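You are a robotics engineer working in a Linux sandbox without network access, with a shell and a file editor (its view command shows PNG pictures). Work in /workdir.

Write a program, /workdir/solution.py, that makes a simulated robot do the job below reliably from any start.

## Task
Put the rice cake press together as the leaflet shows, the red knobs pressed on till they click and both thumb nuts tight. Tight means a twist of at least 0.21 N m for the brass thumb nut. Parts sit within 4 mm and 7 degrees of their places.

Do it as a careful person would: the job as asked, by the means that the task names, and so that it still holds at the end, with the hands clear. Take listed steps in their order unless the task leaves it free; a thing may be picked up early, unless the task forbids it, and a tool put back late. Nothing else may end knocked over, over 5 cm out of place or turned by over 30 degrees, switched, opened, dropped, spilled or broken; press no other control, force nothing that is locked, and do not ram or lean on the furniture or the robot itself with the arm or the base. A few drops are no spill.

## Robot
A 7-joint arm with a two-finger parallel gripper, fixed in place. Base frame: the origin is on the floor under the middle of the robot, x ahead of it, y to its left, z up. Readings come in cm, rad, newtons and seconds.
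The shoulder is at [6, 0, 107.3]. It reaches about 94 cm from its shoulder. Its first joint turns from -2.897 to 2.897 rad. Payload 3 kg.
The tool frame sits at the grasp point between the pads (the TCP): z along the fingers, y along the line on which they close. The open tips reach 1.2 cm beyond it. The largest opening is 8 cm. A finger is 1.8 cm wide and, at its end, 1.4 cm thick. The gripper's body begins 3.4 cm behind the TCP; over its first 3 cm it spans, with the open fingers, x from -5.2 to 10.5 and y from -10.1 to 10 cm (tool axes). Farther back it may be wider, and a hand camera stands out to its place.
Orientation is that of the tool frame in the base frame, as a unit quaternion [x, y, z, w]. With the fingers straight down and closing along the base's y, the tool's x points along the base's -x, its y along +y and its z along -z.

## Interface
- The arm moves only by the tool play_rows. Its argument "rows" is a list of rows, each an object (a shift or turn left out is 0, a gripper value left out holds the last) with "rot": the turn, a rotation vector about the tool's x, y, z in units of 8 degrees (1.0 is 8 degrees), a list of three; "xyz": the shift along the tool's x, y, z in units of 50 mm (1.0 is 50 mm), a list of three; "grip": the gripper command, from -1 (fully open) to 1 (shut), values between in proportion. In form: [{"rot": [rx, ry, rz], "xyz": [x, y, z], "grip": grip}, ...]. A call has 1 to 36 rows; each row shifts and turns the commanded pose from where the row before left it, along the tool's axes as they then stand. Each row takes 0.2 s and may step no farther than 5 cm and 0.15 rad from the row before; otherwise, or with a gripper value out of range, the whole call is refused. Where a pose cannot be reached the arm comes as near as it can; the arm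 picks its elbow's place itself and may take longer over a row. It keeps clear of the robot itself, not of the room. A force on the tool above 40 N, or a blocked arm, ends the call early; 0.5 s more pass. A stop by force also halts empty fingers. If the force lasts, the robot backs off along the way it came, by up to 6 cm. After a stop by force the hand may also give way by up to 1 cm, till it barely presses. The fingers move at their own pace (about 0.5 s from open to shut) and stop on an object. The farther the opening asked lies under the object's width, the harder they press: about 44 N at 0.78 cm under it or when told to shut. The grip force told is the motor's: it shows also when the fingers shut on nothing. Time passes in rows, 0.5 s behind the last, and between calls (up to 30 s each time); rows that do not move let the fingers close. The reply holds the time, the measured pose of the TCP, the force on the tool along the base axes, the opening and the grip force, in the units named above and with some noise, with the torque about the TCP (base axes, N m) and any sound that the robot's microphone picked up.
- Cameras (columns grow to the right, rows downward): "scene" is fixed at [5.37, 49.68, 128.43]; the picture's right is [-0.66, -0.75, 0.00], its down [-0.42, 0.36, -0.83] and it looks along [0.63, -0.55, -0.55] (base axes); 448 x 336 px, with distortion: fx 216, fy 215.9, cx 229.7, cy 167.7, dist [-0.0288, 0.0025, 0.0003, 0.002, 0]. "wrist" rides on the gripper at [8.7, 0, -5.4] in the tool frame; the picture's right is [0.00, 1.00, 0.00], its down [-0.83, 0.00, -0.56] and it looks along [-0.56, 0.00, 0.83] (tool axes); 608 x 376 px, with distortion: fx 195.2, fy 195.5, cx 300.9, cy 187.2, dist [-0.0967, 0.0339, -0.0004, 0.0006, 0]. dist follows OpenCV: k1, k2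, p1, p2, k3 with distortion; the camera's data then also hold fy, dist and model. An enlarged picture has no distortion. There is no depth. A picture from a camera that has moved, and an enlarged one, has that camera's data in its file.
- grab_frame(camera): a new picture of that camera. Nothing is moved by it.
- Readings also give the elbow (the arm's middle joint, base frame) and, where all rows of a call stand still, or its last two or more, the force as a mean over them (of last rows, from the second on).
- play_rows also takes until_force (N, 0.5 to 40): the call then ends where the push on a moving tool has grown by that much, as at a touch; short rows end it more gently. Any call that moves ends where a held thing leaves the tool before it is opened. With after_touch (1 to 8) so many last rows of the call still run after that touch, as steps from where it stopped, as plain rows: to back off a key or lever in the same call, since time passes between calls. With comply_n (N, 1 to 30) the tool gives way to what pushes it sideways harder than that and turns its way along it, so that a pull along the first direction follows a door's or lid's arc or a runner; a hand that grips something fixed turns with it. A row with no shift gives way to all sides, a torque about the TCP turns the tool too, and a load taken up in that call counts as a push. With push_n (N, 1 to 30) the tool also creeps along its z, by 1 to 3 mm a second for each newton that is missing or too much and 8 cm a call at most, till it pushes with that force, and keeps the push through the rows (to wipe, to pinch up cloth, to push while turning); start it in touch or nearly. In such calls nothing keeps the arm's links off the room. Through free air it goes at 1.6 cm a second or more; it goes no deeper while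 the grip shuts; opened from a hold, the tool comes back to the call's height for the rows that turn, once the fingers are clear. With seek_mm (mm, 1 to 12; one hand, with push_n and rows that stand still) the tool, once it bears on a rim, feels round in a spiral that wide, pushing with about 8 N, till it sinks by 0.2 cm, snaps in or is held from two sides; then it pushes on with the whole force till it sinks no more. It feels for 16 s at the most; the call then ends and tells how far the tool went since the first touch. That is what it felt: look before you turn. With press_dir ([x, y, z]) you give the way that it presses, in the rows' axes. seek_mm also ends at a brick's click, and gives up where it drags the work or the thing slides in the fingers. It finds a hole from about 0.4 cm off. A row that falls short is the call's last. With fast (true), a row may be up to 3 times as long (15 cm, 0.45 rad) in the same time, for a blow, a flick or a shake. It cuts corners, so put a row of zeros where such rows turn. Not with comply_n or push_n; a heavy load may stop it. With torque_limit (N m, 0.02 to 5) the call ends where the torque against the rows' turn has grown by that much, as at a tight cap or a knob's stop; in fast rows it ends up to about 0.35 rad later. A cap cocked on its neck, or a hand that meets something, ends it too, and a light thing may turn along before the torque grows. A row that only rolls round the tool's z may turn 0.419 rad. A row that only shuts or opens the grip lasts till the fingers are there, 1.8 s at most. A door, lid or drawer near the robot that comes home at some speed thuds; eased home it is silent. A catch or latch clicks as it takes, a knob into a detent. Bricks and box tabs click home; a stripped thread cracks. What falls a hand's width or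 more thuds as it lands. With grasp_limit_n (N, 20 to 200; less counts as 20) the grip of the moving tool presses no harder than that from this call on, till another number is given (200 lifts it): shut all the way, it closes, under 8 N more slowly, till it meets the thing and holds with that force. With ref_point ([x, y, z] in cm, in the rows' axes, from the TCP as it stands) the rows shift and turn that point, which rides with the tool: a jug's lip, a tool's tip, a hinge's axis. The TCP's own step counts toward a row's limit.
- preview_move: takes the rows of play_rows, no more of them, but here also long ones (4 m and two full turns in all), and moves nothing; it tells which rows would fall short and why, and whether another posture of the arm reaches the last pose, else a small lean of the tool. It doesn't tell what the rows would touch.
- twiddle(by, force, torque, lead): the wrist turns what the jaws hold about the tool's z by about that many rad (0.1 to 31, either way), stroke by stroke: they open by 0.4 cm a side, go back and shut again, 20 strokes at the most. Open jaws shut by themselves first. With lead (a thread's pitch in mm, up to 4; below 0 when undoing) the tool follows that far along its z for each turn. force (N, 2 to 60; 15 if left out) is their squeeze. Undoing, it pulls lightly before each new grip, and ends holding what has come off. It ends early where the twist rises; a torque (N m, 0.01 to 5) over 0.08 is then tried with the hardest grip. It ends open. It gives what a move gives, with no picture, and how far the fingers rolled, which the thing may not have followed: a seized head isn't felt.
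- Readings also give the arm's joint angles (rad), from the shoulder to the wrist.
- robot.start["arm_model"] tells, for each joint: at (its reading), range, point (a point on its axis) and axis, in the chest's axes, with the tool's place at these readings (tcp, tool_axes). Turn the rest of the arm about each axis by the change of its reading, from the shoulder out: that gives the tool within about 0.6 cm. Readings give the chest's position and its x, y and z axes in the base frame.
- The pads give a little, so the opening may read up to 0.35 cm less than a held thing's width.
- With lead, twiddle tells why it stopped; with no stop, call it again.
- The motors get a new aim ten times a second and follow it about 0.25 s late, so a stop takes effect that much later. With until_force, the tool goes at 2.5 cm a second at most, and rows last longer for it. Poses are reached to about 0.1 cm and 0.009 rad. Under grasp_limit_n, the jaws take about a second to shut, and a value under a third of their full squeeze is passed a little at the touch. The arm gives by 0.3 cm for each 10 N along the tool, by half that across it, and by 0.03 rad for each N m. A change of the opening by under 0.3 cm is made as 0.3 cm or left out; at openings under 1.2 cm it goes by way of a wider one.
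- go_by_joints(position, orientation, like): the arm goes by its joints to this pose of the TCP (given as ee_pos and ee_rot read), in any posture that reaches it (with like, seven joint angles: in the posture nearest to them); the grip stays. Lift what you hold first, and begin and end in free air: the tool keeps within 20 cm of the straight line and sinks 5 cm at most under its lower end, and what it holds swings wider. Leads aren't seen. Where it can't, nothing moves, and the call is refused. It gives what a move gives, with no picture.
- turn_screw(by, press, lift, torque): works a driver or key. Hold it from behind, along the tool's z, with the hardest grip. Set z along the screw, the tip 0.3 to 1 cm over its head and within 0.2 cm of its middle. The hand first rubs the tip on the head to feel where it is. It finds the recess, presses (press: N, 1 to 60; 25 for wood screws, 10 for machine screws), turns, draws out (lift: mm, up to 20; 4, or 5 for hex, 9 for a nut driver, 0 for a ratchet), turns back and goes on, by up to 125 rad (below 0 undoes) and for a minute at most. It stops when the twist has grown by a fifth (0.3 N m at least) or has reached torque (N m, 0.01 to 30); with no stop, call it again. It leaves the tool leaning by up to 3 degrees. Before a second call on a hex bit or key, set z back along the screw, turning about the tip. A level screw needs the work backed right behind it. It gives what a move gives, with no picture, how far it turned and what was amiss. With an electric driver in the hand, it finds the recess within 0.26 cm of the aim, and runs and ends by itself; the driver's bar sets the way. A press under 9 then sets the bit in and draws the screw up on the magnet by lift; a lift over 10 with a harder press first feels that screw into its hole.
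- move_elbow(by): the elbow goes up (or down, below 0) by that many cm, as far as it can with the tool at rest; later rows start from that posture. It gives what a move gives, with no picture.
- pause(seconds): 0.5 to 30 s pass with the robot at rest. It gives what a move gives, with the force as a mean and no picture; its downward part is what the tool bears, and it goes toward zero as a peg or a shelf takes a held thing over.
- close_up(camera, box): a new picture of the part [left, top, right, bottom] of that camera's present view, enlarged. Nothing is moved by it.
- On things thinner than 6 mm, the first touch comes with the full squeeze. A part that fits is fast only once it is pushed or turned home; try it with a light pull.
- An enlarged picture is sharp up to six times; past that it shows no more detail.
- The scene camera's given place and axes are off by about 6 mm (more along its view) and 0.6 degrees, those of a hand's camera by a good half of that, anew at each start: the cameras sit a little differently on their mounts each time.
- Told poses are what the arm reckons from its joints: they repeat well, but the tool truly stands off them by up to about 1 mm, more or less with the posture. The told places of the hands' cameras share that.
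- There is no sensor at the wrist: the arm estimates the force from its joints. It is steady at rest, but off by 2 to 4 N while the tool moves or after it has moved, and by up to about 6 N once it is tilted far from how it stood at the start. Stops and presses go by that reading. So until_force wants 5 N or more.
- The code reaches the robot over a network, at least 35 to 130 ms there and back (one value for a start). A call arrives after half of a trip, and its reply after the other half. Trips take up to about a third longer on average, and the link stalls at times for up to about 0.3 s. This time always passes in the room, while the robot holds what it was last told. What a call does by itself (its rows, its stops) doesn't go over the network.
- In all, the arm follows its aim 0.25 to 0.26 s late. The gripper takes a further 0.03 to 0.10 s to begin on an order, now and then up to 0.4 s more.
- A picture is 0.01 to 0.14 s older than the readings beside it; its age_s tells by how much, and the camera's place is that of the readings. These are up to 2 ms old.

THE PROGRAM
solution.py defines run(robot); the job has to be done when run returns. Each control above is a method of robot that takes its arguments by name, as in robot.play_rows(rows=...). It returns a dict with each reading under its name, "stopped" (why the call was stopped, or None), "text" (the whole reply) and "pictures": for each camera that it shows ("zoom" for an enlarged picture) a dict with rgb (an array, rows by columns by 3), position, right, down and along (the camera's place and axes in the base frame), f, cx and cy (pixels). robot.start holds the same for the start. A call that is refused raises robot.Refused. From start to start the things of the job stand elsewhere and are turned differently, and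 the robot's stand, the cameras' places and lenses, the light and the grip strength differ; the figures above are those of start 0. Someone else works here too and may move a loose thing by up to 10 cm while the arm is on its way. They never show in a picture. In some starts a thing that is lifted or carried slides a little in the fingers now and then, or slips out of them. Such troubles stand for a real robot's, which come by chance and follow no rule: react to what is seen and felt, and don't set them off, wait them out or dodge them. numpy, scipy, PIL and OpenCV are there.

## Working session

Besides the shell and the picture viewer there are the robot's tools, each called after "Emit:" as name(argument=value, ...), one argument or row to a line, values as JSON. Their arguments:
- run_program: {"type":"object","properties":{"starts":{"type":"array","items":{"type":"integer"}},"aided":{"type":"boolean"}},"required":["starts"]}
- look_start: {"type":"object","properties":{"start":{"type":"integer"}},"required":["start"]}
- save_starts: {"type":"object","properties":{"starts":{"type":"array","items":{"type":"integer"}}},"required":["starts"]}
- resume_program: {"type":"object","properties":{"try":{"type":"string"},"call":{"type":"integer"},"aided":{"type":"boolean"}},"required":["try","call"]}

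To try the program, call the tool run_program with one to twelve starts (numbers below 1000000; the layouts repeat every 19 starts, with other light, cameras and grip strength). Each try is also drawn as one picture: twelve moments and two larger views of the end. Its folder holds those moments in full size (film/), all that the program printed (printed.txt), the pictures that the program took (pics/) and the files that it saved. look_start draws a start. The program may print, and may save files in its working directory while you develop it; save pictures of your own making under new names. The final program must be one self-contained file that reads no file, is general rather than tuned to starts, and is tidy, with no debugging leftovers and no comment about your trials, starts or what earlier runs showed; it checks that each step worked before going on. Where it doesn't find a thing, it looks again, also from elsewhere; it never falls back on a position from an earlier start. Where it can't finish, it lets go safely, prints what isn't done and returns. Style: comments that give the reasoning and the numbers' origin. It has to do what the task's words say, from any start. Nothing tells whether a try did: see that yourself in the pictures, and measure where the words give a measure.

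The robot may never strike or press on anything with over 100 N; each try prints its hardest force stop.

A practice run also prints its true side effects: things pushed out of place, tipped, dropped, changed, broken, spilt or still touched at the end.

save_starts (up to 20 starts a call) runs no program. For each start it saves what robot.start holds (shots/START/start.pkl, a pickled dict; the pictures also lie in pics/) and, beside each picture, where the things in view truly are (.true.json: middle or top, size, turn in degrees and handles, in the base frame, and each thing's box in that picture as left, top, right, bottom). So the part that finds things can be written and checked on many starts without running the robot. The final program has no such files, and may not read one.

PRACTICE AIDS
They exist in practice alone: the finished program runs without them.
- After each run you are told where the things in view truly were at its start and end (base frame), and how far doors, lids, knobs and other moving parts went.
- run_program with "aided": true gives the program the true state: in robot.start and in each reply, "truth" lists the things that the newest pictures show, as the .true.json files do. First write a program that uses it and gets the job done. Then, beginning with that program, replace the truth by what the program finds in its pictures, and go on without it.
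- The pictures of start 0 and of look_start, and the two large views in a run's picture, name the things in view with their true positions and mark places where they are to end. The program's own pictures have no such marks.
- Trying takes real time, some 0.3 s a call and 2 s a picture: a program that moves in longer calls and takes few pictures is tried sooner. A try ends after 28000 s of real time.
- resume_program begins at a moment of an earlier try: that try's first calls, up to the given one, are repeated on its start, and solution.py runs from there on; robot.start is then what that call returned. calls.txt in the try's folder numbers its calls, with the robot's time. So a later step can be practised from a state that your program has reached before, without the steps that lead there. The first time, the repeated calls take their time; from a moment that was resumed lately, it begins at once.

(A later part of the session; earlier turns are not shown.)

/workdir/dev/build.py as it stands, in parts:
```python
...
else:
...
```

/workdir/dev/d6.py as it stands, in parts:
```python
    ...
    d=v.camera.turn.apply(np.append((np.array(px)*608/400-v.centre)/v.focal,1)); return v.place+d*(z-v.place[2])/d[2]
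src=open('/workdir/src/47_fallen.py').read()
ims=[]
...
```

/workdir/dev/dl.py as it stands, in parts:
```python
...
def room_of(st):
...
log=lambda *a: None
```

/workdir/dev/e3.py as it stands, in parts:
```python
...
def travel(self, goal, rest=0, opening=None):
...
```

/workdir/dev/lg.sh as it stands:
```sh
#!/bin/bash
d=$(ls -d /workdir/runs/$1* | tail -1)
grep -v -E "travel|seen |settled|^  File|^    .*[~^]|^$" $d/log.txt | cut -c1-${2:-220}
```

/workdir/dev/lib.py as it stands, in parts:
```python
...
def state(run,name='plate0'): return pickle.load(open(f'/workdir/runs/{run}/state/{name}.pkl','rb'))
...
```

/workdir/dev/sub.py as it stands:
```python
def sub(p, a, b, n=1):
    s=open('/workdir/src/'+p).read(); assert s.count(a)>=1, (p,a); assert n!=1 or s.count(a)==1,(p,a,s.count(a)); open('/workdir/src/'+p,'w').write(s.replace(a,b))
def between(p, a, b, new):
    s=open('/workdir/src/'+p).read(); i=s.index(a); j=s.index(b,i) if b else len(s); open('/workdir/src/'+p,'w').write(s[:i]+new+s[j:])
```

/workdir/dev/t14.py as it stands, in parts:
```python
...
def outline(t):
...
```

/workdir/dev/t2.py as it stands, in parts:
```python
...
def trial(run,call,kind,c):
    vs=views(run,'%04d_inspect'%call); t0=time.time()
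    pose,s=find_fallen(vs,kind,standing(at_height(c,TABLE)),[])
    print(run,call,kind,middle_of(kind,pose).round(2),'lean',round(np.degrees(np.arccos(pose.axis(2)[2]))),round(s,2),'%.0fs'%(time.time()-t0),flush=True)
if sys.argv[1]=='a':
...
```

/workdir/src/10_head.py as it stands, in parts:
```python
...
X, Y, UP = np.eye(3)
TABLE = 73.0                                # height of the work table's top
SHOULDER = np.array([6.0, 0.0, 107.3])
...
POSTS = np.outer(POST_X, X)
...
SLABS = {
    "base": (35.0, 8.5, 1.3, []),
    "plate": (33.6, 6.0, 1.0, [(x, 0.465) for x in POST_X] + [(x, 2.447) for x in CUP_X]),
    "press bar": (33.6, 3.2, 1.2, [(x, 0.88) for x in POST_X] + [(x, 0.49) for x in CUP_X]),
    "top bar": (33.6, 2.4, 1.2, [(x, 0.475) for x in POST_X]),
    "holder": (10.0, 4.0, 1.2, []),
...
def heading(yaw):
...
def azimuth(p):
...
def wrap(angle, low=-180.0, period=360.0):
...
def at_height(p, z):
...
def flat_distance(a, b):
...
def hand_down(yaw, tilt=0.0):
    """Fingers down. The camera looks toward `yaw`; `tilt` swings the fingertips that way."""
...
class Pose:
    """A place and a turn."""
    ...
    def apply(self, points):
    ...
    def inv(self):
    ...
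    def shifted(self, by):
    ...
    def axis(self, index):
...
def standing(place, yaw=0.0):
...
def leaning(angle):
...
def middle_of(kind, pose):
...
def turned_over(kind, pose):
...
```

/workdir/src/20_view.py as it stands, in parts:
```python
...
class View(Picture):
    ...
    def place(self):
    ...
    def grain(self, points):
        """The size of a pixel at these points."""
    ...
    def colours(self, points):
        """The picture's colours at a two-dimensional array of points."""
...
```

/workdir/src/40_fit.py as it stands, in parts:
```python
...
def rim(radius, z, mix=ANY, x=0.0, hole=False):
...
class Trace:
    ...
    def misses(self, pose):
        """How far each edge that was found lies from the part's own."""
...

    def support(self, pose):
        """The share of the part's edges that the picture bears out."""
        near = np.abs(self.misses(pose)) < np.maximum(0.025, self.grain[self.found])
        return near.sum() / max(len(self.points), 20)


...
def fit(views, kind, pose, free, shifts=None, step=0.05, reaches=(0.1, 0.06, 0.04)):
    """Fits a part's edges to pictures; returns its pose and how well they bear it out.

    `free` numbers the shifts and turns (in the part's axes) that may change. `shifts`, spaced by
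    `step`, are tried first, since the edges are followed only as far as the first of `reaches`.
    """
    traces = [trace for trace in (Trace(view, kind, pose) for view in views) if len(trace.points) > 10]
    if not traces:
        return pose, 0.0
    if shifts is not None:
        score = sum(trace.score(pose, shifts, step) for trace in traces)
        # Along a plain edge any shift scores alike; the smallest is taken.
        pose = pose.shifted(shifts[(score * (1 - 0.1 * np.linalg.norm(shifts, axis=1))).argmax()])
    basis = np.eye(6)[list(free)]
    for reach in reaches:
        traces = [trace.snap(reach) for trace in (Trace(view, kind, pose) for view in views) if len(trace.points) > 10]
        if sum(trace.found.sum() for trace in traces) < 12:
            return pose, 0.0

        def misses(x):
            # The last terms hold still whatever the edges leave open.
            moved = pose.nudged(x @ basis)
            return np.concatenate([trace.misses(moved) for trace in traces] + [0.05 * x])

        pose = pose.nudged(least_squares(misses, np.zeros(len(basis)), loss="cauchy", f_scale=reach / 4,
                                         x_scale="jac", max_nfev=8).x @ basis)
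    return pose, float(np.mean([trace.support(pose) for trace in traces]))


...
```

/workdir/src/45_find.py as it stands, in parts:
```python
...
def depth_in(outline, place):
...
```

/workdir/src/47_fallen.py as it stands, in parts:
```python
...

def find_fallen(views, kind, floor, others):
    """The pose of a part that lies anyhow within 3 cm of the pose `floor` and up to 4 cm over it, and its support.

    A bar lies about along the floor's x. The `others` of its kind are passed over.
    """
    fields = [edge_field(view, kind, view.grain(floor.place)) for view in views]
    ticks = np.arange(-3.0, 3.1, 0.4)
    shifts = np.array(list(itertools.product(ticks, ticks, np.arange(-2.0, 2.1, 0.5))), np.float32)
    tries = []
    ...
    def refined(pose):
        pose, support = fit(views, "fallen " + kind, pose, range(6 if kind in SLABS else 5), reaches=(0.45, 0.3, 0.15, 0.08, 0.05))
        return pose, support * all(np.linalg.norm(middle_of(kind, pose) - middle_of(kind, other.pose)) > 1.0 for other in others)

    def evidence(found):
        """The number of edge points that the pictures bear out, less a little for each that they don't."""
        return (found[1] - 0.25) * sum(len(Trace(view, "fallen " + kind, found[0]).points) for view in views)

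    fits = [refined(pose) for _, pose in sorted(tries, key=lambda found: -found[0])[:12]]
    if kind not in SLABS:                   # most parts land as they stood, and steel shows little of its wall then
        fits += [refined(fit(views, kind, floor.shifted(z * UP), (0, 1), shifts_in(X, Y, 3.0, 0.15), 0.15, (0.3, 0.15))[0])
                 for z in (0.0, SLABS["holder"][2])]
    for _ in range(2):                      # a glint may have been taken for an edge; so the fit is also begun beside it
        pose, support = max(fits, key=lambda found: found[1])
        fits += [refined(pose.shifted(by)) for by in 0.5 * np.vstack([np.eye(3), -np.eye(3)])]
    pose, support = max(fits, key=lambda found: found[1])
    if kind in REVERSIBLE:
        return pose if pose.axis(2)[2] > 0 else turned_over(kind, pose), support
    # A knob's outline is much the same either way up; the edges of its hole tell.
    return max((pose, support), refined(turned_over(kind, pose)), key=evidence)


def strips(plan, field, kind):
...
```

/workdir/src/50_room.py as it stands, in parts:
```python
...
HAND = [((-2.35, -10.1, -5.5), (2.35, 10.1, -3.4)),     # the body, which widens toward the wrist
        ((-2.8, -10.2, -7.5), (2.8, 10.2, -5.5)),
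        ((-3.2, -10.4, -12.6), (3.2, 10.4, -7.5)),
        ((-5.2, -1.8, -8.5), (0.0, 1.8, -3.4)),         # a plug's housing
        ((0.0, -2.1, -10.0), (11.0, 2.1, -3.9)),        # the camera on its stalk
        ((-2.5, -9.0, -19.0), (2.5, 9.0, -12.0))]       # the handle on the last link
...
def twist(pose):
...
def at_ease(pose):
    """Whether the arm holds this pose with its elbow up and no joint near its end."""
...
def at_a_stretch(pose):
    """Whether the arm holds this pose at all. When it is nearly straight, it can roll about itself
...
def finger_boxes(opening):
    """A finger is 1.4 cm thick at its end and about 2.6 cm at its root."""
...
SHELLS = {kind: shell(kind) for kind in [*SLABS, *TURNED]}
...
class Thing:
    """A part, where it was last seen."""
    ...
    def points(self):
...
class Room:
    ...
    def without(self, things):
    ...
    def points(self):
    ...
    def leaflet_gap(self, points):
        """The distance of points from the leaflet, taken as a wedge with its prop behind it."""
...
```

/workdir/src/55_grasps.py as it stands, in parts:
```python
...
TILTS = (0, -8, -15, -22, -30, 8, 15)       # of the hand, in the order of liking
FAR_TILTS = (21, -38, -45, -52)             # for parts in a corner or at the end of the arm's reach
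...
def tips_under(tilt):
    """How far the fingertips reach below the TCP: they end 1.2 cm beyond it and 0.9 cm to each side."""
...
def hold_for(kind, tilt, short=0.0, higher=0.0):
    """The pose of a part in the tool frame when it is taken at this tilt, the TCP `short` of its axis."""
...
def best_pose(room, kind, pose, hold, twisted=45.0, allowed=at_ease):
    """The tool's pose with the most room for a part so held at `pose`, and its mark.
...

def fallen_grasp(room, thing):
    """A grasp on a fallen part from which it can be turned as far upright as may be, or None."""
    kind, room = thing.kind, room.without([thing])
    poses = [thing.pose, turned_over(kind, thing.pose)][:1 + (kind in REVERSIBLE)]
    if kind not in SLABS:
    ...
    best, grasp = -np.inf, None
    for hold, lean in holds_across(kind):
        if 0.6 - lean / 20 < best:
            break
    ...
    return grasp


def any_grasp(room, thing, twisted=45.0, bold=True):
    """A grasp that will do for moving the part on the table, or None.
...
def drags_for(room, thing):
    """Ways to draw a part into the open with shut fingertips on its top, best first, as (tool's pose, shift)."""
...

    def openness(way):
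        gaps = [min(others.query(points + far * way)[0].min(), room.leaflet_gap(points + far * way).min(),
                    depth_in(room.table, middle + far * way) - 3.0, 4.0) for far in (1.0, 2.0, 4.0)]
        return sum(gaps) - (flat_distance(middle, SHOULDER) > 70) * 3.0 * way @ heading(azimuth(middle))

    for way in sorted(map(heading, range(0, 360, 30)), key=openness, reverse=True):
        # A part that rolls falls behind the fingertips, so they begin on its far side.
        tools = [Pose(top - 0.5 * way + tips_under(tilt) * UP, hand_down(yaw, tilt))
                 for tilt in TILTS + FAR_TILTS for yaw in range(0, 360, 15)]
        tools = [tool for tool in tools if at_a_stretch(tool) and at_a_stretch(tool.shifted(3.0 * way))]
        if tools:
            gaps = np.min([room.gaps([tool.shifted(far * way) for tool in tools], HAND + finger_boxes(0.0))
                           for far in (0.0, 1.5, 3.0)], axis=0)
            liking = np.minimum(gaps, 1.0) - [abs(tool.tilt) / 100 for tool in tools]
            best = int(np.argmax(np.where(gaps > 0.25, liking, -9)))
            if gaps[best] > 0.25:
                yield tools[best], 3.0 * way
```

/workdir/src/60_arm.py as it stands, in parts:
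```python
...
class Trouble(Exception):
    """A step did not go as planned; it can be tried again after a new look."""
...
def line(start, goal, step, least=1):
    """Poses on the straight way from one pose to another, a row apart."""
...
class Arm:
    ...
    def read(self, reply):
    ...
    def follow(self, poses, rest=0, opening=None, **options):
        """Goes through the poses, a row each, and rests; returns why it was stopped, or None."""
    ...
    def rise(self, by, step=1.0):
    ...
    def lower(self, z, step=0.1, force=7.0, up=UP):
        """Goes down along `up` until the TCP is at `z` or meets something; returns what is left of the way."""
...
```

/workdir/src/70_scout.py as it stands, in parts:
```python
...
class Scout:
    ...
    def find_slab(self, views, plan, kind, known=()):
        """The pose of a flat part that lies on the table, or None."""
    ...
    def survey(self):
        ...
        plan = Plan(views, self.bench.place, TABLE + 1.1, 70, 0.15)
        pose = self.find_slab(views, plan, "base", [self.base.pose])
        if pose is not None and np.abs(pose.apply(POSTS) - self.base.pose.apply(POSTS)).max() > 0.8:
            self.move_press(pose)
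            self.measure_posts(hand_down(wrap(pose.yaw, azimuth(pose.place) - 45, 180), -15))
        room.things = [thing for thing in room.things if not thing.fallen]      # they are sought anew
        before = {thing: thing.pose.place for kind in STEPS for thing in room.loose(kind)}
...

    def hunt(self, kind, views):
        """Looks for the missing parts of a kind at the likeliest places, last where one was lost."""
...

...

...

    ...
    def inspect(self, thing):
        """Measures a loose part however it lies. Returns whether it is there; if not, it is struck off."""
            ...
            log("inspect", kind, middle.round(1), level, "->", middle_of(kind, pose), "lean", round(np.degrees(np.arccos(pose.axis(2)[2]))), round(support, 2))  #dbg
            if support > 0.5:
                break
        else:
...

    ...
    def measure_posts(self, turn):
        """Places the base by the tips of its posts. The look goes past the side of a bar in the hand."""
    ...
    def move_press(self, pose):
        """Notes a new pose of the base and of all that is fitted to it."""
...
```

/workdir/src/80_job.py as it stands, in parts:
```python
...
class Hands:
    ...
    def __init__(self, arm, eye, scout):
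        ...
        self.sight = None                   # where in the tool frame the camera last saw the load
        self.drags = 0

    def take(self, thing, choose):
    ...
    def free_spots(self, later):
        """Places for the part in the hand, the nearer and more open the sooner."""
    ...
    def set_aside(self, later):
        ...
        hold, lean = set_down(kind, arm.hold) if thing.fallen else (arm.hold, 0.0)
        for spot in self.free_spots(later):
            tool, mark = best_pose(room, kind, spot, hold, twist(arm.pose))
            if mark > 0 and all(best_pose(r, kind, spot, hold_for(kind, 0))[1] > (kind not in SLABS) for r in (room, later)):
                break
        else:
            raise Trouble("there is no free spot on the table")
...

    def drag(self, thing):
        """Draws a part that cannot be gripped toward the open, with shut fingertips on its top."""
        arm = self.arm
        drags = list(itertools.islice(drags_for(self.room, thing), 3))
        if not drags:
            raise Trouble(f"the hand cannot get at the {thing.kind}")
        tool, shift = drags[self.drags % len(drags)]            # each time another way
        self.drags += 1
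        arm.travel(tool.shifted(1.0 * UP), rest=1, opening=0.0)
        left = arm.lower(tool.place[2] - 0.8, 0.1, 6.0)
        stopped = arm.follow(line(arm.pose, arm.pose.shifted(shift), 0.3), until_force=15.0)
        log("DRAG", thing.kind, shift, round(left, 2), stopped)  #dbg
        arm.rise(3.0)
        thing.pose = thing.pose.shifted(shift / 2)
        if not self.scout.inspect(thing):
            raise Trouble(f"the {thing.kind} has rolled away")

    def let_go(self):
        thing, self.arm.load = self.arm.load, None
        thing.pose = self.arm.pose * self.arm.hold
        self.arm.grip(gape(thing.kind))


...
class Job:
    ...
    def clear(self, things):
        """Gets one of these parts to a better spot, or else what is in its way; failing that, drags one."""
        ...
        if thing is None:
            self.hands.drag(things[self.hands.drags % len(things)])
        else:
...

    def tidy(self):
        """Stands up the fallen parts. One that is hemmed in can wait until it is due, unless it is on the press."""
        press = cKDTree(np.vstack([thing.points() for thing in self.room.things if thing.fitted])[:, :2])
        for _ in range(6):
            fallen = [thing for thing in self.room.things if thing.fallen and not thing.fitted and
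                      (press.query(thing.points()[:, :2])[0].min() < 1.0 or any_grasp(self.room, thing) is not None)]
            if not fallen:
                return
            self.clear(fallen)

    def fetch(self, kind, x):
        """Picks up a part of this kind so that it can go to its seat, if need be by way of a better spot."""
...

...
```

View /workdir/v/a.jpg

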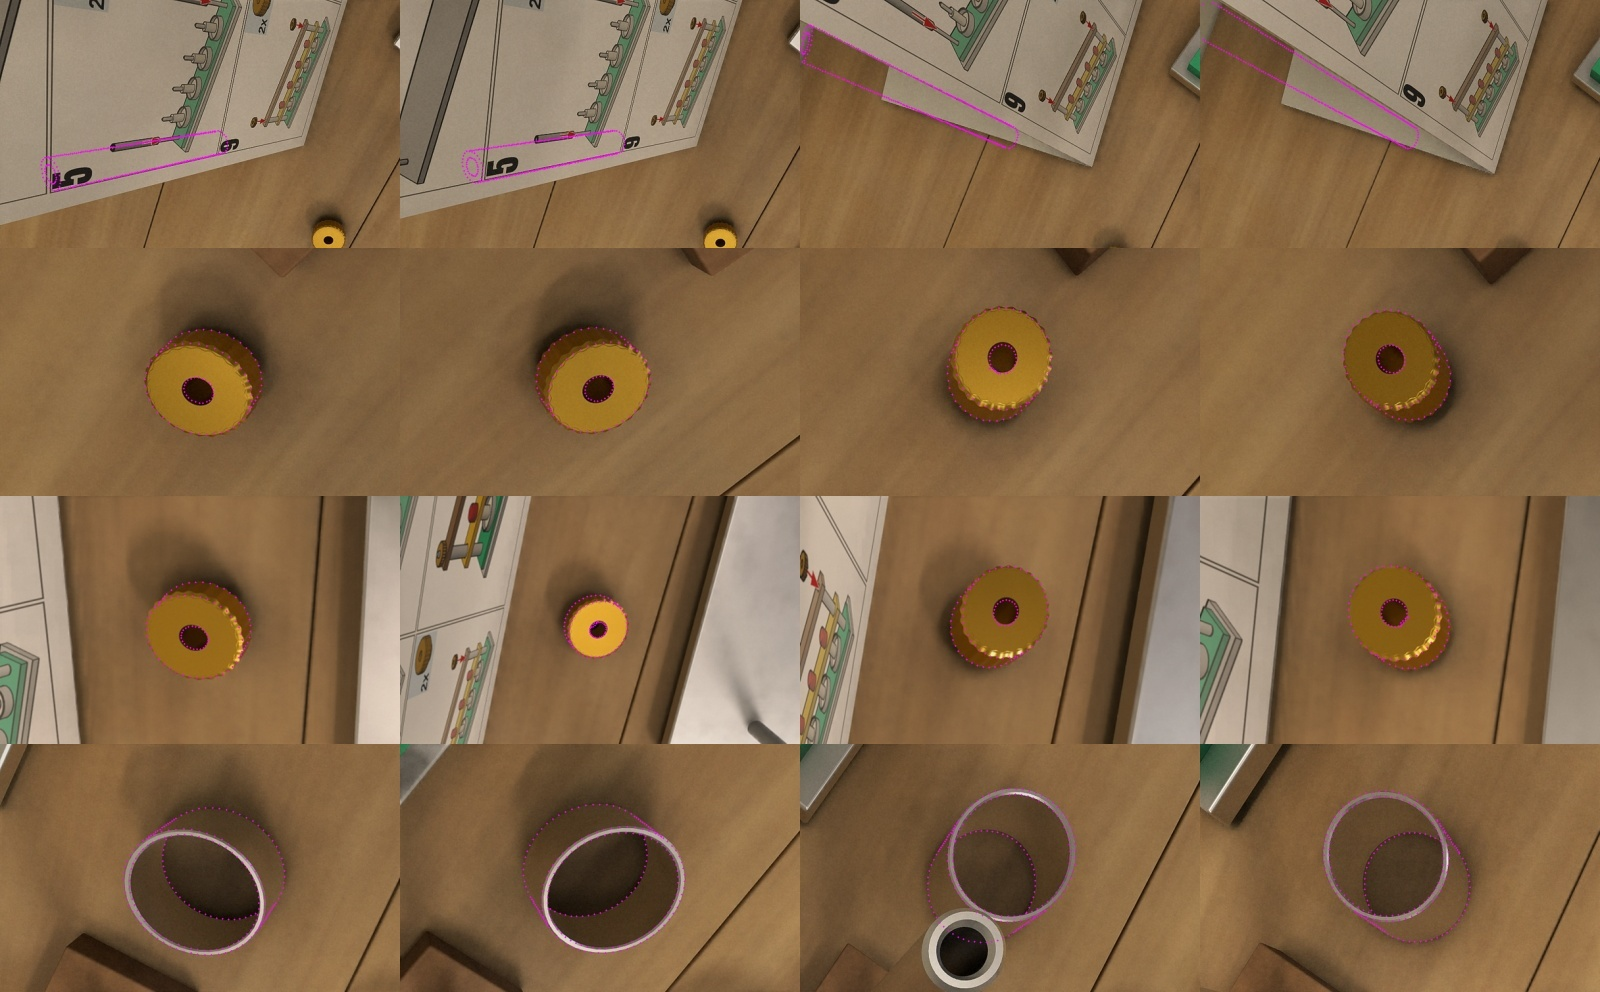

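```bash
cd /workdir; cat > dev/ed.py <<'E'
exec(open('/workdir/dev/sub.py').read())
sub('40_fit.py','''    def support(self, pose):
        """The share of the part's edges that the picture bears out."""
        near = np.abs(self.misses(pose)) < np.maximum(0.025, self.grain[self.found])''','''    def support(self, pose, within=0.025):
        """The share of the part's edges that the picture bears out, to `within` or to a pixel."""
        near = np.abs(self.misses(pose)) < np.maximum(within, self.grain[self.found])''')
sub('40_fit.py','trace.support(pose) for trace in traces]))','trace.support(pose, 0.6 * reaches[-1]) for trace in traces]))')
sub('47_fallen.py','reaches=(0.45, 0.3, 0.15, 0.08, 0.05))','reaches=(0.45, 0.3, 0.15, 0.1, 0.1))')
E
python3 dev/ed.py;  python3 dev/t2.py a > /tmp/a.txt & python3 dev/t2.py b | awk '{printf "%s/%s ", $(NF-2), $(NF-1)}'; wait; echo; cat /tmp/a.txt; (python3 dev/d2.py tube,ring,tamper | awk '{printf "%s:%s%s ", $1, $(NF-1-($NF=="BAD")), ($NF=="BAD"?"BAD":"")}' > /tmp/a.txt) & python3 dev/d2.py knob,nut,top_bar,press_bar,plate | awk '{printf "%s:%s%s ", $1, $(NF-1-($NF=="BAD")), ($NF=="BAD"?"BAD":"")}'; wait; echo; cat /tmp/a.txt
```

```text
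90/0.94 90/0.94 89/0.81 90/0.96 89/0.92 89/0.94 90/0.83 89/0.93 179/0.9 179/0.92 179/0.92 179/0.9 178/0.82 179/0.87 179/0.89 179/0.93 179/0.85 179/0.92 
036_start12 926 tube [65.4  29.85 78.18] lean 0 0.86 7s
036_start12 934 tube [85.81 35.86 81.88] lean 30 0.53 7s
036_start12 942 tube [67.67 28.81 78.9 ] lean 30 0.4 7s
036_start12 950 tube [65.41 29.87 78.18] lean 0 0.88 7s
036_start12 972 tube [61.69 38.85 79.39] lean 0 0.8 7s
036_start12 980 tube [65.39 29.87 78.17] lean 0 0.85 7s
036_start12 988 tube [83.29 34.67 79.85] lean 30 0.52 7s
036_start12 112 ring [58.68 25.02 74.22] lean 0 0.9 4s
036_start12 1158 knob [ 43.28 -24.18  73.73] lean 179 0.69 3s
036_start12 1379 nut [59.54 45.76 73.87] lean 2 0.92 4s
036_start13 91 nut [43.37 52.69 73.77] lean 3 0.87 4s
knob:0.96 knob:0.67BAD knob:0.68BAD knob:0.85 knob:0.97 knob:0.95 knob:0.66BAD knob:1.00 knob:0.93 knob:0.96 knob:0.81BAD knob:0.93 knob:0.95 knob:0.90 top:0.89 top:0.89 top:0.91 top:0.89 top:0.89 top:0.93 press:0.91 press:0.89 press:0.83 plate:0.89 plate:0.78 plate:0.93 
tube:0.66 tube:0.96 tube:0.94 tube:0.94 tube:0.94 tube:0.95 tube:0.96 tube:0.48BAD tube:0.90 tube:0.71 tube:0.92 tube:0.91 tube:0.89 tube:0.96 tube:0.88 tube:0.90 tube:0.88 ring:0.90 ring:0.93 ring:0.87 ring:0.87 ring:0.92 ring:0.77 ring:0.92 ring:0.89 ring:0.86 ring:0.86 ring:0.87 ring:0.89 ring:0.90 ring:0.87 ring:0.84 ring:0.86 ring:0.93 ring:0.94 tamper:0.58 tamper:0.93 tamper:0.90 tamper:0.94 tamper:0.91 tamper:0.93 tamper:0.97 tamper:0.96 tamper:0.92 tamper:0.95 tamper:0.92 tamper:0.90 tamper:0.91 tamper:0.96 tamper:0.94 tamper:0.90 tamper:0.90 tamper:0.87 tamper:0.94 tamper:0.93 tamper:0.97 tamper:0.91 tamper:0.97 tamper:0.93 tamper:0.89 tamper:0.98 
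```

```bash
cd /workdir; cat > dev/ed.py <<'E'
exec(open('/workdir/dev/sub.py').read())
between('47_fallen.py','    def evidence(found):','    fits = [refined(pose) for _','')
sub('47_fallen.py','''    # A knob's outline is much the same either way up; the edges of its hole tell.
    return max((pose, support), refined(turned_over(kind, pose)), key=evidence)
''','''    return max((pose, support), refined(turned_over(kind, pose)),
               key=lambda found: hole_shown(views, found[0]) if kind == "knob" else found[1])
''')
sub('47_fallen.py','def find_fallen(','''def hole_shown(views, knob):
    """How well the views agree that a knob has its dark hole at its foot; its outline is alike either way up."""
    rings = np.array([rim(radius, 0.0)[:, 0] for radius in (0.1, 0.2, 0.6, 0.7)])
    agree = 0.0
    for view, (end, hollow) in itertools.product(views, ((knob, 1), (turned_over("knob", knob), -1))):
        sight = end.place - view.place
        red = view.colours(end.apply(rings))[..., 0]
        agree += hollow * max(sight @ end.axis(2) / np.linalg.norm(sight), 0.0) ** 2 * (0.8 - red[:2].mean() / red[2:].mean())
    return agree


def find_fallen(''')
sub('70_scout.py','            if support > 0.5:\n                break','            if support > 0.57:              # the leaflet\'s lines come to 0.53, a half-hidden part to 0.6\n                break')
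E
python3 dev/ed.py; cat >> dev/t2.py <<'E'
E
sed -i "s/round(s,2),'%.0fs'%(time.time()-t0),flush/round(s,2),round(hole_shown(vs,pose),2),flush/" dev/t2.py; python3 dev/t2.py b | awk '{printf "%s/%s/%s ", $(NF-2), $(NF-1), $NF}' > /tmp/a.txt &  python3 dev/d2.py knob,nut; wait; cat /tmp/a.txt
```

```text
knob 1 9 tilt 90 90 err [ 0.09  0.04 -0.07] s 0.96 4s 
knob 12 8 tilt 0 1 err [0.09 0.02 0.1 ] s 0.97 4s 
knob 12 9 tilt 0 0 err [0.02 0.02 0.09] s 1.00 4s 
knob 13 10 tilt 0 0 err [-0.08 -0.05  0.12] s 0.85 4s 
knob 14 8 tilt 0 1 err [ 0.    0.03 -0.  ] s 0.97 4s 
knob 14 9 tilt 90 90 err [ 0.02  0.05 -0.13] s 0.95 4s 
knob 3 8 tilt 0 0 err [-0.02 -0.06  0.11] s 1.00 4s 
knob 3 9 tilt 0 0 err [-0.01 -0.1   0.08] s 1.00 4s 
knob 4 9 tilt 90 89 err [-0.02 -0.   -0.03] s 0.93 4s 
knob 4 10 tilt 90 88 err [-0.06 -0.11 -0.1 ] s 0.88 4s 
knob 5 9 tilt 90 90 err [ 0.16  0.08 -0.07] s 0.74 3s 
knob 6 8 tilt 0 0 err [-0.04 -0.02  0.12] s 0.93 3s 
knob 6 9 tilt 0 0 err [-0.   -0.01  0.08] s 0.95 4s 
knob 8 8 tilt 90 91 err [-0.07 -0.09 -0.09] s 0.71 5s 
90/0.94/0.05 87/0.7/0.05 88/0.6/0.06 90/0.96/0.03 90/0.75/0.09 90/0.7/0.07 91/0.7/0.07 88/0.76/0.07 179/0.9/1.67 179/0.92/1.68 179/0.92/1.77 179/0.9/1.72 178/0.82/1.36 179/0.87/1.73 179/0.89/1.73 179/0.93/1.75 179/0.85/1.7 179/0.92/1.75 
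```

```bash
cd /workdir; cat > dev/ed.py <<'E'
exec(open('/workdir/dev/sub.py').read())
sub('47_fallen.py','key=lambda found: hole_shown(views, found[0]) if kind == "knob" else found[1])','key=lambda found: found[1] + (hole_shown(views, found[0]) / 2 if kind == "knob" else 0.0))')
E
python3 dev/ed.py;  python3 dev/t2.py b | awk '{printf "%s/%s/%s ", $(NF-2), $(NF-1), $NF}' > /tmp/a.txt &  python3 dev/d2.py knob,nut | awk '{printf "%s:%s%s ", $1, $(NF-1-($NF=="BAD")), ($NF=="BAD"?"BAD":"")}'; wait; echo; cat /tmp/a.txt; python3 dev/d3.py; cat dev/d5.py
```

```text
knob:0.96 knob:0.97 knob:1.00 knob:0.85 knob:0.97 knob:0.95 knob:1.00 knob:1.00 knob:0.93 knob:0.96 knob:0.81BAD knob:0.93 knob:0.95 knob:0.90 
90/0.94/0.05 90/0.94/0.05 89/0.81/0.05 90/0.96/0.03 89/0.92/0.02 89/0.94/0.03 90/0.83/0.03 89/0.93/0.03 179/0.9/1.67 179/0.92/1.68 179/0.92/1.77 179/0.9/1.72 178/0.82/1.36 179/0.87/1.73 179/0.89/1.73 179/0.93/1.75 179/0.85/1.7 179/0.92/1.75 034_start1 9 0.96 flipped 0.54
034_start14 9 0.95 flipped 0.6
034_start4 9 0.93 flipped 0.59
034_start4 10 0.97 flipped 0.52
034_start5 9 0.81 flipped 0.43
034_start8 8 0.9 flipped 0.56
034_start1 6 nut 0.79 141 [33.878 51.294 75.788]
034_start12 6 nut 0.88 90 [68.602 30.362 74.445]
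034_start3 6 nut 0.85 178 [67.023 28.23  73.754]
034_start3 6 nut 0.82 19 [58.558 29.91  74.069]
034_start8 7 nut 0.88 91 [40.998 64.786 74.343]
034_start5 7 nut 0.88 5 [ 68.71  -32.797  73.7  ]
034_start6 7 nut 0.77 3 [29.67  56.408 73.759]
exec(open('/workdir/dev/dl.py').read())
for kind in STEPS:
    t0=time.time(); h=holds_across(kind); print(kind,len(h),'%.1fs'%(time.time()-t0))
for kind in ('tamper','tube','knob','ring','top bar'):
  for run,i,t in cases(kind)[:9]:
    if t['tilt']==0 and t['foot_top_z'][0]<73.2: continue
    vs=views(run,'close%02d'%i); c=np.array(t['centre']); room=room_of(state(run,'dropped'))
    pose,s=find_fallen(vs,kind,standing(at_height(c,TABLE),t['yaw']),[])
    room.things=[x for x in room.things if not (x.kind==kind and flat_distance(x.pose.place,c)<2)]
    th=Thing(kind,pose); th.fallen=True; room.things.append(th); t0=time.time(); g=fallen_grasp(room,th); dt=time.time()-t0
    if g is None:
        d=list(itertools.islice(drags_for(room,th),3)); print(kind,run[9:],i,t['tilt'],'no grasp; drags',len(d),'%.1f %.1f'%(dt,time.time()-t0)); continue
    if kind in REVERSIBLE and g.axis(2)@pose.axis(2)>.01: pose=turned_over(kind,pose)
    hold=g.inv()*spun(pose,g.axis(1)); h,lean=set_down(kind,hold)
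    print(kind,run[9:],i,t['tilt'],'s %.2f'%s,'tilt',round(g.tilt),'side %.2f'%g.axis(1)[2],'twist',round(twist(g)),'-> tilt',round(h.inv().tilt),'lean',round(lean),hold.place,'%.1fs'%dt,flush=True)
```

```bash
cd /workdir; cat > dev/ed.py <<'E'
exec(open('/workdir/dev/sub.py').read())
# drags
between('55_grasps.py','    def openness(way):',None,'''    def openness(way):
        gaps = [min(others.query(points + far * way)[0].min(), room.leaflet_gap(points + far * way).min(),
                    depth_in(room.table, middle + far * way) - 3.0, 8.0) for far in (1.0, 2.0, 4.0, 6.0, 12.0, 18.0)]
        return 3 * min(gaps[:4]) + np.mean(gaps) - (flat_distance(middle, SHOULDER) > 70) * 3.0 * way @ heading(azimuth(middle))

    for way, length in itertools.product(sorted(map(heading, range(0, 360, 15)), key=openness, reverse=True), (6.0, 2.0)):
        # A part that rolls falls behind the fingertips, so they begin on its far side.
        tools = [Pose(top - 0.3 * way + tips_under(tilt) * UP, hand_down(yaw, tilt))
                 for tilt in TILTS + FAR_TILTS for yaw in range(0, 360, 15)]
        tools = [tool for tool in tools if at_a_stretch(tool) and at_a_stretch(tool.shifted(length * way))]
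        if tools:
            gaps = np.min([room.gaps([tool.shifted(far * way) for tool in tools], HAND + finger_boxes(0.0))
                           for far in np.arange(0.0, length + 1, 2.0)], axis=0)
            liking = np.minimum(gaps, 1.0) - [abs(tool.tilt) / 100 for tool in tools]
            best = int(np.argmax(np.where(gaps > 0.25, liking, -9)))
            if gaps[best] > 0.25:
                yield tools[best], length * way
''')
between('80_job.py','    def drag(self, thing):','    def let_go(','''    def drag(self, thing):
        """Draws a part that cannot be gripped toward the open, with shut fingertips on its top."""
        arm, before = self.arm, middle_of(thing.kind, thing.pose)
        drags = list(itertools.islice(drags_for(self.room, thing), 0, 3 * self.idle_drags + 1, 3))
        if not drags:
            raise Trouble(f"the hand cannot get at the {thing.kind}")
        tool, shift = drags[-1]
        arm.travel(tool.shifted(1.0 * UP), rest=1, opening=0.0)
        left = arm.lower(tool.place[2] - 0.8, 0.1, 6.0)
        if left > 0.15:
            stopped = arm.follow(line(arm.pose, arm.pose.shifted(shift), 0.3), push_n=5.0,
                                 press_dir=arm.pose.turn.inv().apply(-UP).tolist())
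            log("DRAG", thing.kind, shift, round(left, 2), stopped, arm.pose.place - tool.place, round(tool.tilt))  #dbg
        arm.rise(3.0)
        thing.pose = thing.pose.shifted(shift * 0.7)
        if not self.scout.inspect(thing):
            raise Trouble(f"the {thing.kind} has rolled away")
        self.idle_drags = (self.idle_drags + 1) * (flat_distance(before, middle_of(thing.kind, thing.pose)) < 1.0)

''')
sub('80_job.py','        self.drags = 0\n','        self.idle_drags = 0                 # drags in a row that moved nothing; after each, another way is tried\n')
sub('80_job.py','things[self.hands.drags % len(things)]','things[self.hands.idle_drags % len(things)]')
between('80_job.py','    def tidy(self):','    def fetch(self','''    def tidy(self):
        """Stands up the fallen parts. One that is hemmed in can wait until it is due, unless it is near the press."""
        press = cKDTree(np.vstack([thing.points() for thing in self.room.things if thing.fitted])[:, :2])
        for _ in range(8):
            fallen = [thing for thing in self.room.things if thing.fallen and not thing.fitted and
                      (press.query(thing.points()[:, :2])[0].min() < 10.0 or any_grasp(self.room, thing) is not None)]
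            if not fallen:
                return
            self.clear(fallen)

''')
# lay-down
sub('80_job.py','''        for spot in self.free_spots(later):
            tool, mark = best_pose(room, kind, spot, hold, twist(arm.pose))
            if mark > 0 and all(best_pose(r, kind, spot, hold_for(kind, 0))[1] > (kind not in SLABS) for r in (room, later)):
                break
''','''
        def allowed(tool):                  # the hand can tilt far over a lying part only if that points away from the robot
            return at_ease(tool) and (lean < 60 or (tool * arm.hold).axis(2) @ heading(azimuth(tool.place)) > 0.9)

        for spot in self.free_spots(later):
            tool, mark = best_pose(room, kind, spot, hold, twist(arm.pose), allowed)
            if mark > 0 and all(best_pose(r, kind, spot, hold_for(kind, 0))[1] > (kind not in SLABS) for r in (room, later)) \\
                    and (lean < 60 or fallen_grasp(room, Thing(kind, tool * arm.hold), 60.0) is not None):
                break
''')
sub('55_grasps.py','''def fallen_grasp(room, thing):
    """A grasp on a fallen part from which it can be turned as far upright as may be, or None."""''','''def fallen_grasp(room, thing, most=np.inf):
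    """A grasp on a fallen part from which it can be turned as far upright as may be, or None.

    With it the part can be left at a lean of `most` or less.
    """''')
sub('55_grasps.py','        if 0.6 - lean / 20 < best:','        if 0.6 - lean / 20 < best or lean > most:')
# survey
sub('70_scout.py','''        pose = self.find_slab(views, plan, "base", [self.base.pose])
        if pose is not None and np.abs(pose.apply(POSTS) - self.base.pose.apply(POSTS)).max() > 0.8:
            self.move_press(pose)
            self.measure_posts(hand_down(wrap(pose.yaw, azimuth(pose.place) - 45, 180), -15))
''','''        self.check_press(self.find_slab(views, plan, "base", [self.base.pose]))
''')
sub('70_scout.py','    def hunt(self','''    def check_press(self, seen):
        """If the base seems to have moved, its posts decide; the parts on it hide much of its outline."""
        known = self.base.pose
        if seen is None or np.abs(seen.apply(POSTS) - known.apply(POSTS)).max() < 0.8:
            return
        for pose in (known, seen):
            self.move_press(pose)
            try:
                return self.measure_posts(hand_down(wrap(pose.yaw, azimuth(pose.place) - 45, 180), -15))
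            except Trouble:
                self.move_press(known)

    def hunt(self''')
E
python3 dev/ed.py; cat > dev/t3.py <<'E'
exec(open('/workdir/dev/dl.py').read())
room=room_of(state('036_start12','tamper1'))
for kind,lean,z in (('tamper',107,2.5),('tube',90,.8),('knob',90,1.09),('ring',90,2.39),('nut',100,1.4)):
  for r in (42,50,58,66,74):
    out=[]
    for sgn in (0,180):
        room2=room.without([t for t in room.things if not t.fitted])
        p=standing(at_height(SHOULDER+r*heading(-35),TABLE),-35+sgn)*leaning(lean); p=p.shifted((TABLE-p.apply(SHELLS[kind])[:,2].min())*UP)
        g=fallen_grasp(room2,Thing(kind,p),60.)
        out.append(None if g is None else (round(g.tilt),round(twist(g))))
    print(kind,r,out)
E
python3 dev/t3.py
```

```text
tamper 42 [(22, 180), (12, 0)]
tamper 50 [(22, 180), (22, 0)]
tamper 58 [(22, 180), (22, 0)]
tamper 66 [(22, 180), (22, 0)]
tamper 74 [None, (22, 0)]
tube 42 [(20, 180), (20, 180)]
tube 50 [(20, 180), (20, 180)]
tube 58 [(20, 180), (20, 0)]
tube 66 [(20, 0), (20, 0)]
tube 74 [(20, 0), (20, 0)]
knob 42 [(20, 180), (15, 0)]
knob 50 [(20, 180), (20, 0)]
knob 58 [(20, 180), (20, 0)]
knob 66 [(20, 180), (20, 0)]
knob 74 [None, (20, 0)]
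ring 42 [(30, 180), (30, 180)]
ring 50 [(30, 180), (30, 180)]
ring 58 [(30, 180), (30, 0)]
ring 66 [(30, 180), (30, 0)]
ring 74 [(30, 0), (30, 0)]
nut 42 [(25, 180), None]
nut 50 [(25, 180), None]
nut 58 [(25, 180), (25, 0)]
nut 66 [(25, 180), (25, 0)]
nut 74 [None, (25, 0)]
```

```bash
cd /workdir; python3 dev/build.py resume=036_start13:plate0 until=ring0 exp=e3 kinds=knob
```

```text
(no output)
```

Emit:
resume_program(
  try="036_start13",
  call=22,
)

```text
start 13: the program ran to its end; ended at 202 s after 88 calls; force stops 0; side effects: none; picture: runs/037_start13/film.png
truly, at the start (base frame, cm): press base middle [45.3, 38.5, 81.1], turned -42.0 degrees; green mould plate middle [38.7, 29.7, 73.5], turned -48.0 degrees; yellow press bar middle [33.4, 24.9, 73.6], turned -45.0 degrees; wooden top bar middle [28.8, 20.9, 73.6], turned -49.0 degrees; steel mould ring middle [12.3, 37.7, 74.2], turned -161.0 degrees; white tamper middle [52.3, 12.7, 76.7], turned 137.0 degrees; steel mould ring middle [3.1, 46.6, 74.2], turned -162.0 degrees; white tamper middle [64.9, 18.2, 76.7], turned 81.0 degrees; steel mould ring middle [10.1, 54.5, 74.2], turned 140.0 degrees; white tamper middle [59.0, 3.9, 76.7], turned -40.0 degrees; steel mould ring middle [18.4, 49.2, 74.2], turned -15.0 degrees; white tamper middle [70.6, 9.2, 76.7], turned 52.0 degrees; guide tube middle [22.3, 58.6, 79.4], turned -13.0 degrees; guide tube middle [28.1, 57.2, 79.4], turned -13.0 degrees; red knob middle [54.3, 6.8, 73.9], turned -149.0 degrees; red knob middle [56.1, 19.0, 73.9], turned 107.0 degrees
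truly, at the end (base frame, cm): press base middle [45.3, 38.5, 81.1], turned -42.0 degrees; green mould plate middle [45.3, 38.5, 74.8], turned -42.0 degrees; yellow press bar middle [33.4, 24.9, 73.6], turned -45.0 degrees; wooden top bar middle [28.8, 20.9, 73.6], turned -49.0 degrees; steel mould ring middle [12.3, 37.7, 74.2], turned -161.0 degrees; steel mould ring middle [3.1, 46.6, 74.2], turned -162.0 degrees; white tamper middle [64.9, 18.2, 76.7], turned 81.0 degrees; steel mould ring middle [10.1, 54.5, 74.2], turned 140.0 degrees; steel mould ring middle [18.4, 49.2, 74.2], turned -15.0 degrees; white tamper middle [70.6, 9.2, 76.7], turned 52.0 degrees; guide tube middle [22.3, 58.6, 79.4], turned -13.0 degrees; guide tube middle [28.1, 57.2, 79.4], turned -13.0 degrees; red knob middle [65.9, 1.2, 73.9], turned -10.0 degrees; red knob middle [78.8, 20.8, 73.9], turned -164.0 degrees; brass thumb nut middle [32.5, 66.2, 73.8], turned 156.0 degrees; brass thumb nut middle [22.3, 74.9, 73.8], turned 7.0 degrees
the knob slipped out; trying again
```

```bash
cd /workdir; dev/lg.sh 037 150 | grep -E "SABO|TROUBLE|inspect|CLEAR|aside|DRAG|=====|suspects|EARLY"
```

```text
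  22    38 ===== plate0
  22    38 EARLY knob [58.02 37.8  73.  ]
  32    51 SABOTAGE knob [58.05 37.81 87.65]
  33    52 TROUBLE the knob slipped out [58.06 37.81 87.65] 0.0
  52    91 inspect knob [58.  37.8 74. ] 0.0 -> [58.02 37.86 74.03] lean 1 0.89
  52    91 EARLY knob [58.02 37.86 73.  ]
  64   117 aside knob [78.7  20.66 73.  ] 0.11 tilt 0 0 lean 0 q [ 0.23  1.12  0.07  1.15 -0.09  0.87 -0.21]
  66   120 EARLY nut [43.56 52.65 73.  ]
  78   143 aside nut [22.2  74.76 73.  ] 0.09 tilt 8 8 lean 0 q [ 1.12  1.12  0.33  1.25 -0.41  0.69  0.09]
 110   202 ===== ring0
```

```bash
cd /workdir; python3 dev/build.py resume=036_start13:ring0 until=ring1
```

```text
(no output)
```

Emit:
resume_program(
  try="036_start13",
  call=172,
)

```text
start 13: the program ran to its end; ended at 442 s after 46 calls; force stops 0; side effects: none; picture: runs/038_start13/film.png
truly, at the start (base frame, cm): press base middle [45.3, 38.5, 81.1], turned -42.0 degrees; green mould plate middle [38.7, 29.7, 73.5], turned -48.0 degrees; yellow press bar middle [33.4, 24.9, 73.6], turned -45.0 degrees; wooden top bar middle [28.8, 20.9, 73.6], turned -49.0 degrees; steel mould ring middle [12.3, 37.7, 74.2], turned -161.0 degrees; white tamper middle [52.3, 12.7, 76.7], turned 137.0 degrees; steel mould ring middle [3.1, 46.6, 74.2], turned -162.0 degrees; white tamper middle [64.9, 18.2, 76.7], turned 81.0 degrees; steel mould ring middle [10.1, 54.5, 74.2], turned 140.0 degrees; white tamper middle [59.0, 3.9, 76.7], turned -40.0 degrees; steel mould ring middle [18.4, 49.2, 74.2], turned -15.0 degrees; white tamper middle [70.6, 9.2, 76.7], turned 52.0 degrees; guide tube middle [22.3, 58.6, 79.4], turned -13.0 degrees; guide tube middle [28.1, 57.2, 79.4], turned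 -13.0 degrees; red knob middle [54.3, 6.8, 73.9], turned -149.0 degrees; red knob middle [56.1, 19.0, 73.9], turned 107.0 degrees
truly, at the end (base frame, cm): press base middle [45.3, 38.5, 81.1], turned -42.0 degrees; green mould plate middle [45.3, 38.6, 74.8], turned -42.0 degrees; yellow press bar middle [33.4, 24.9, 73.6], turned -45.0 degrees; wooden top bar middle [28.8, 20.9, 73.6], turned -49.0 degrees; steel mould ring middle [37.8, 45.5, 75.5], turned -77.0 degrees; steel mould ring middle [3.1, 46.6, 74.2], turned -162.0 degrees; white tamper middle [64.9, 18.2, 76.7], turned 81.0 degrees; steel mould ring middle [10.1, 54.5, 74.2], turned 140.0 degrees; white tamper middle [59.0, 3.9, 76.7], turned -40.0 degrees; steel mould ring middle [18.4, 49.2, 74.2], turned -15.0 degrees; white tamper middle [70.6, 9.2, 76.7], turned 52.0 degrees; guide tube middle [22.3, 58.6, 79.4], turned -13.0 degrees; guide tube middle [28.1, 57.2, 79.4], turned -13.0 degrees; red knob middle [65.9, 1.2, 73.9], turned -10.0 degrees; red knob middle [78.9, 20.8, 73.9], turned 169.0 degrees; brass thumb nut middle [32.5, 66.2, 73.8], turned 156.0 degrees
```

```bash
cd /workdir; dev/lg.sh 038 150 | grep -E "SABO|TROUBLE|inspect|CLEAR|aside|DRAG|=====|suspects|EARLY|!"
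```

```text
 172   343 ===== ring0
 172   343 CLEAR knob None None
 174   360    ! stopped in row 12: the force on the tool changed by as much as was ask [59.51, 36.58, 76.32] [0.9, -1.0, 2.1] 0.0 {}
 175   365 DRAG knob [-4.24  4.24  0.  ] 0.83 None [-4.3   4.17  0.35] 0
 184   378 inspect knob [56.3 39.9 74.1] 0.0 -> [55.39 38.79 74.  ] lean 0 1.0
 184   378 EARLY knob [55.39 38.79 73.  ]
 195   401 aside knob [78.7  20.66 73.  ] 0.09 tilt 0 0 lean 0 q [ 0.46  1.16 -0.28  1.13  0.33  0.9  -0.6 ]
 218   442 ===== ring1
```

```bash
cd /workdir; python3 dev/build.py resume=036_start12:tamper0 until=tube1 exp=e3 kinds=tamper,tube
```

```text
(no output)
```

Emit:
resume_program(
  try="036_start12",
  call=216,
)

```text
start 12: the program ran to its end; ended at 711 s after 187 calls; force stops 0; side effects: none; picture: runs/039_start12/film.png
truly, at the start (base frame, cm): press base middle [67.2, 8.3, 81.1], turned -101.0 degrees; green mould plate middle [54.0, 9.0, 73.5], turned -90.0 degrees; yellow press bar middle [45.4, 8.0, 73.6], turned -91.0 degrees; wooden top bar middle [38.8, 5.6, 73.6], turned -88.0 degrees; steel mould ring middle [39.7, 30.7, 74.2], turned 162.0 degrees; white tamper middle [64.0, -14.4, 76.7], turned 53.0 degrees; steel mould ring middle [48.4, 30.7, 74.2], turned -91.0 degrees; white tamper middle [52.6, -30.1, 76.7], turned 113.0 degrees; steel mould ring middle [40.6, 47.9, 74.2], turned 87.0 degrees; white tamper middle [46.5, -13.7, 76.7], turned 123.0 degrees; steel mould ring middle [49.7, 44.3, 74.2], turned -11.0 degrees; white tamper middle [63.3, -27.3, 76.7], turned 173.0 degrees; guide tube middle [61.7, 38.8, 79.4], turned -99.0 degrees; guide tube middle [60.8, 32.9, 79.4], turned -99.0 degrees; red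 knob middle [72.1, -18.2, 73.9], turned 146.0 degrees; red knob middle [52.8, -22.8, 73.9], turned -126.0 degrees
truly, at the end (base frame, cm): press base middle [67.2, 8.3, 81.1], turned -101.0 degrees; green mould plate middle [67.3, 8.3, 74.8], turned -101.0 degrees; yellow press bar middle [45.4, 8.0, 73.6], turned -91.0 degrees; wooden top bar middle [38.8, 5.6, 73.6], turned -88.0 degrees; steel mould ring middle [67.9, 11.6, 75.5], turned -51.0 degrees; white tamper middle [66.6, 5.0, 78.0], turned 53.0 degrees; steel mould ring middle [69.3, 18.3, 75.5], turned -108.0 degrees; white tamper middle [67.9, 11.7, 78.0], turned 156.0 degrees; steel mould ring middle [66.6, 5.0, 75.5], turned 34.0 degrees; white tamper middle [69.2, 18.3, 78.0], turned 21.0 degrees; steel mould ring middle [65.3, -1.7, 75.5], turned -124.0 degrees; white tamper middle [65.3, -1.7, 78.0], turned -161.0 degrees; guide tube middle [70.2, 23.2, 80.5], turned -115.0 degrees; guide tube middle [68.6, 27.2, 78.2], turned -102.0 degrees; red knob middle [72.1, -18.2, 73.9], turned 146.0 degrees; red knob middle [52.8, -22.8, 73.9], turned -126.0 degrees
the tamper slipped out; trying again
the tube slipped out; trying again
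the hand has no room at the seat of the tube; trying again
```

```bash
cd /workdir; dev/lg.sh 039 150 | grep -E "SABO|TROUBLE|inspect|CLEAR|aside|DRAG|=====|suspects|EARLY|UNW"
```

```text
 216   377 ===== tamper0
 225   393 SABOTAGE tamper [ 51.45 -11.45  97.38]
 226   395 TROUBLE the tamper slipped out [ 51.53 -11.53  97.36] 0.0
 245   432 inspect tamper [ 47.2 -15.2  76.7] 0.0 -> [ 47.18 -15.19  76.75] lean 0 0.95
 269   483 ===== tamper1
 294   524 ===== tamper2
 315   557 ===== tamper3
 335   591 ===== tube0
 345   608 SABOTAGE tube [ 71.22  24.64 100.95]
 346   609 TROUBLE the tube slipped out [ 71.24  24.63 100.93] 0.0
 365   640 inspect tube [68.4 27.  79.4] 0.0 -> [68.61 27.3  78.19] lean 0 0.87
 388   682 TROUBLE the hand has no room at the seat of the tube [70.23 23.16 86.3 ] 2.77
 403   711 ===== tube1
```

```bash
cd /workdir; dev/lg.sh 039 170 | sed -n '/inspect tube/,$p' | head -40
```

```text
 365   640 inspect tube [68.4 27.  79.4] 0.0 -> [68.61 27.3  78.19] lean 0 0.87
 367   649 located tube [61.77 38.82 74.2 ] 0.0 0.49
 367   649 grasp tube 79 0 59.2
 369   652 last look [0.09 0.01 0.  ] 0.76
 372   657 gripped tube 1.55 26.1
 373   657 hold tube [ 0.   -0.03  0.08] 0.0 0.76 1.55 
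 376   661 measured post [70.2 23.2 73. ] [-0.   -0.01] 0.96 from [ 0.1 -0.7 11.9]
 376   661 aim tube 77 0 0.86
 377   661 hold tube [ 0. -0. -0.] 0.0 0.82 1.55 
 379   664 hold tube [-0.  0.  0.] 0.0 0.84 1.55 
 386   680 home tube 1.8 0.04 [-0.4, -1.5, 1.5]
 388   682 after tube [ 0.   -0.08  0.23] 0.72 0.0
 388   682 REGRIP tube
 388   682 TROUBLE the hand has no room at the seat of the tube [70.23 23.16 86.3 ] 2.77
 400   699 slab base [0.96]
 400   699 slab press bar [0.88, 0.9]
 400   699 slab top bar [0.86, 0.86]
 402   708 after tube [ 0.   -0.06 -0.01] 0.71 0.0
 403   711 ===== tube1
 403   711 real 322 cpu 45
```

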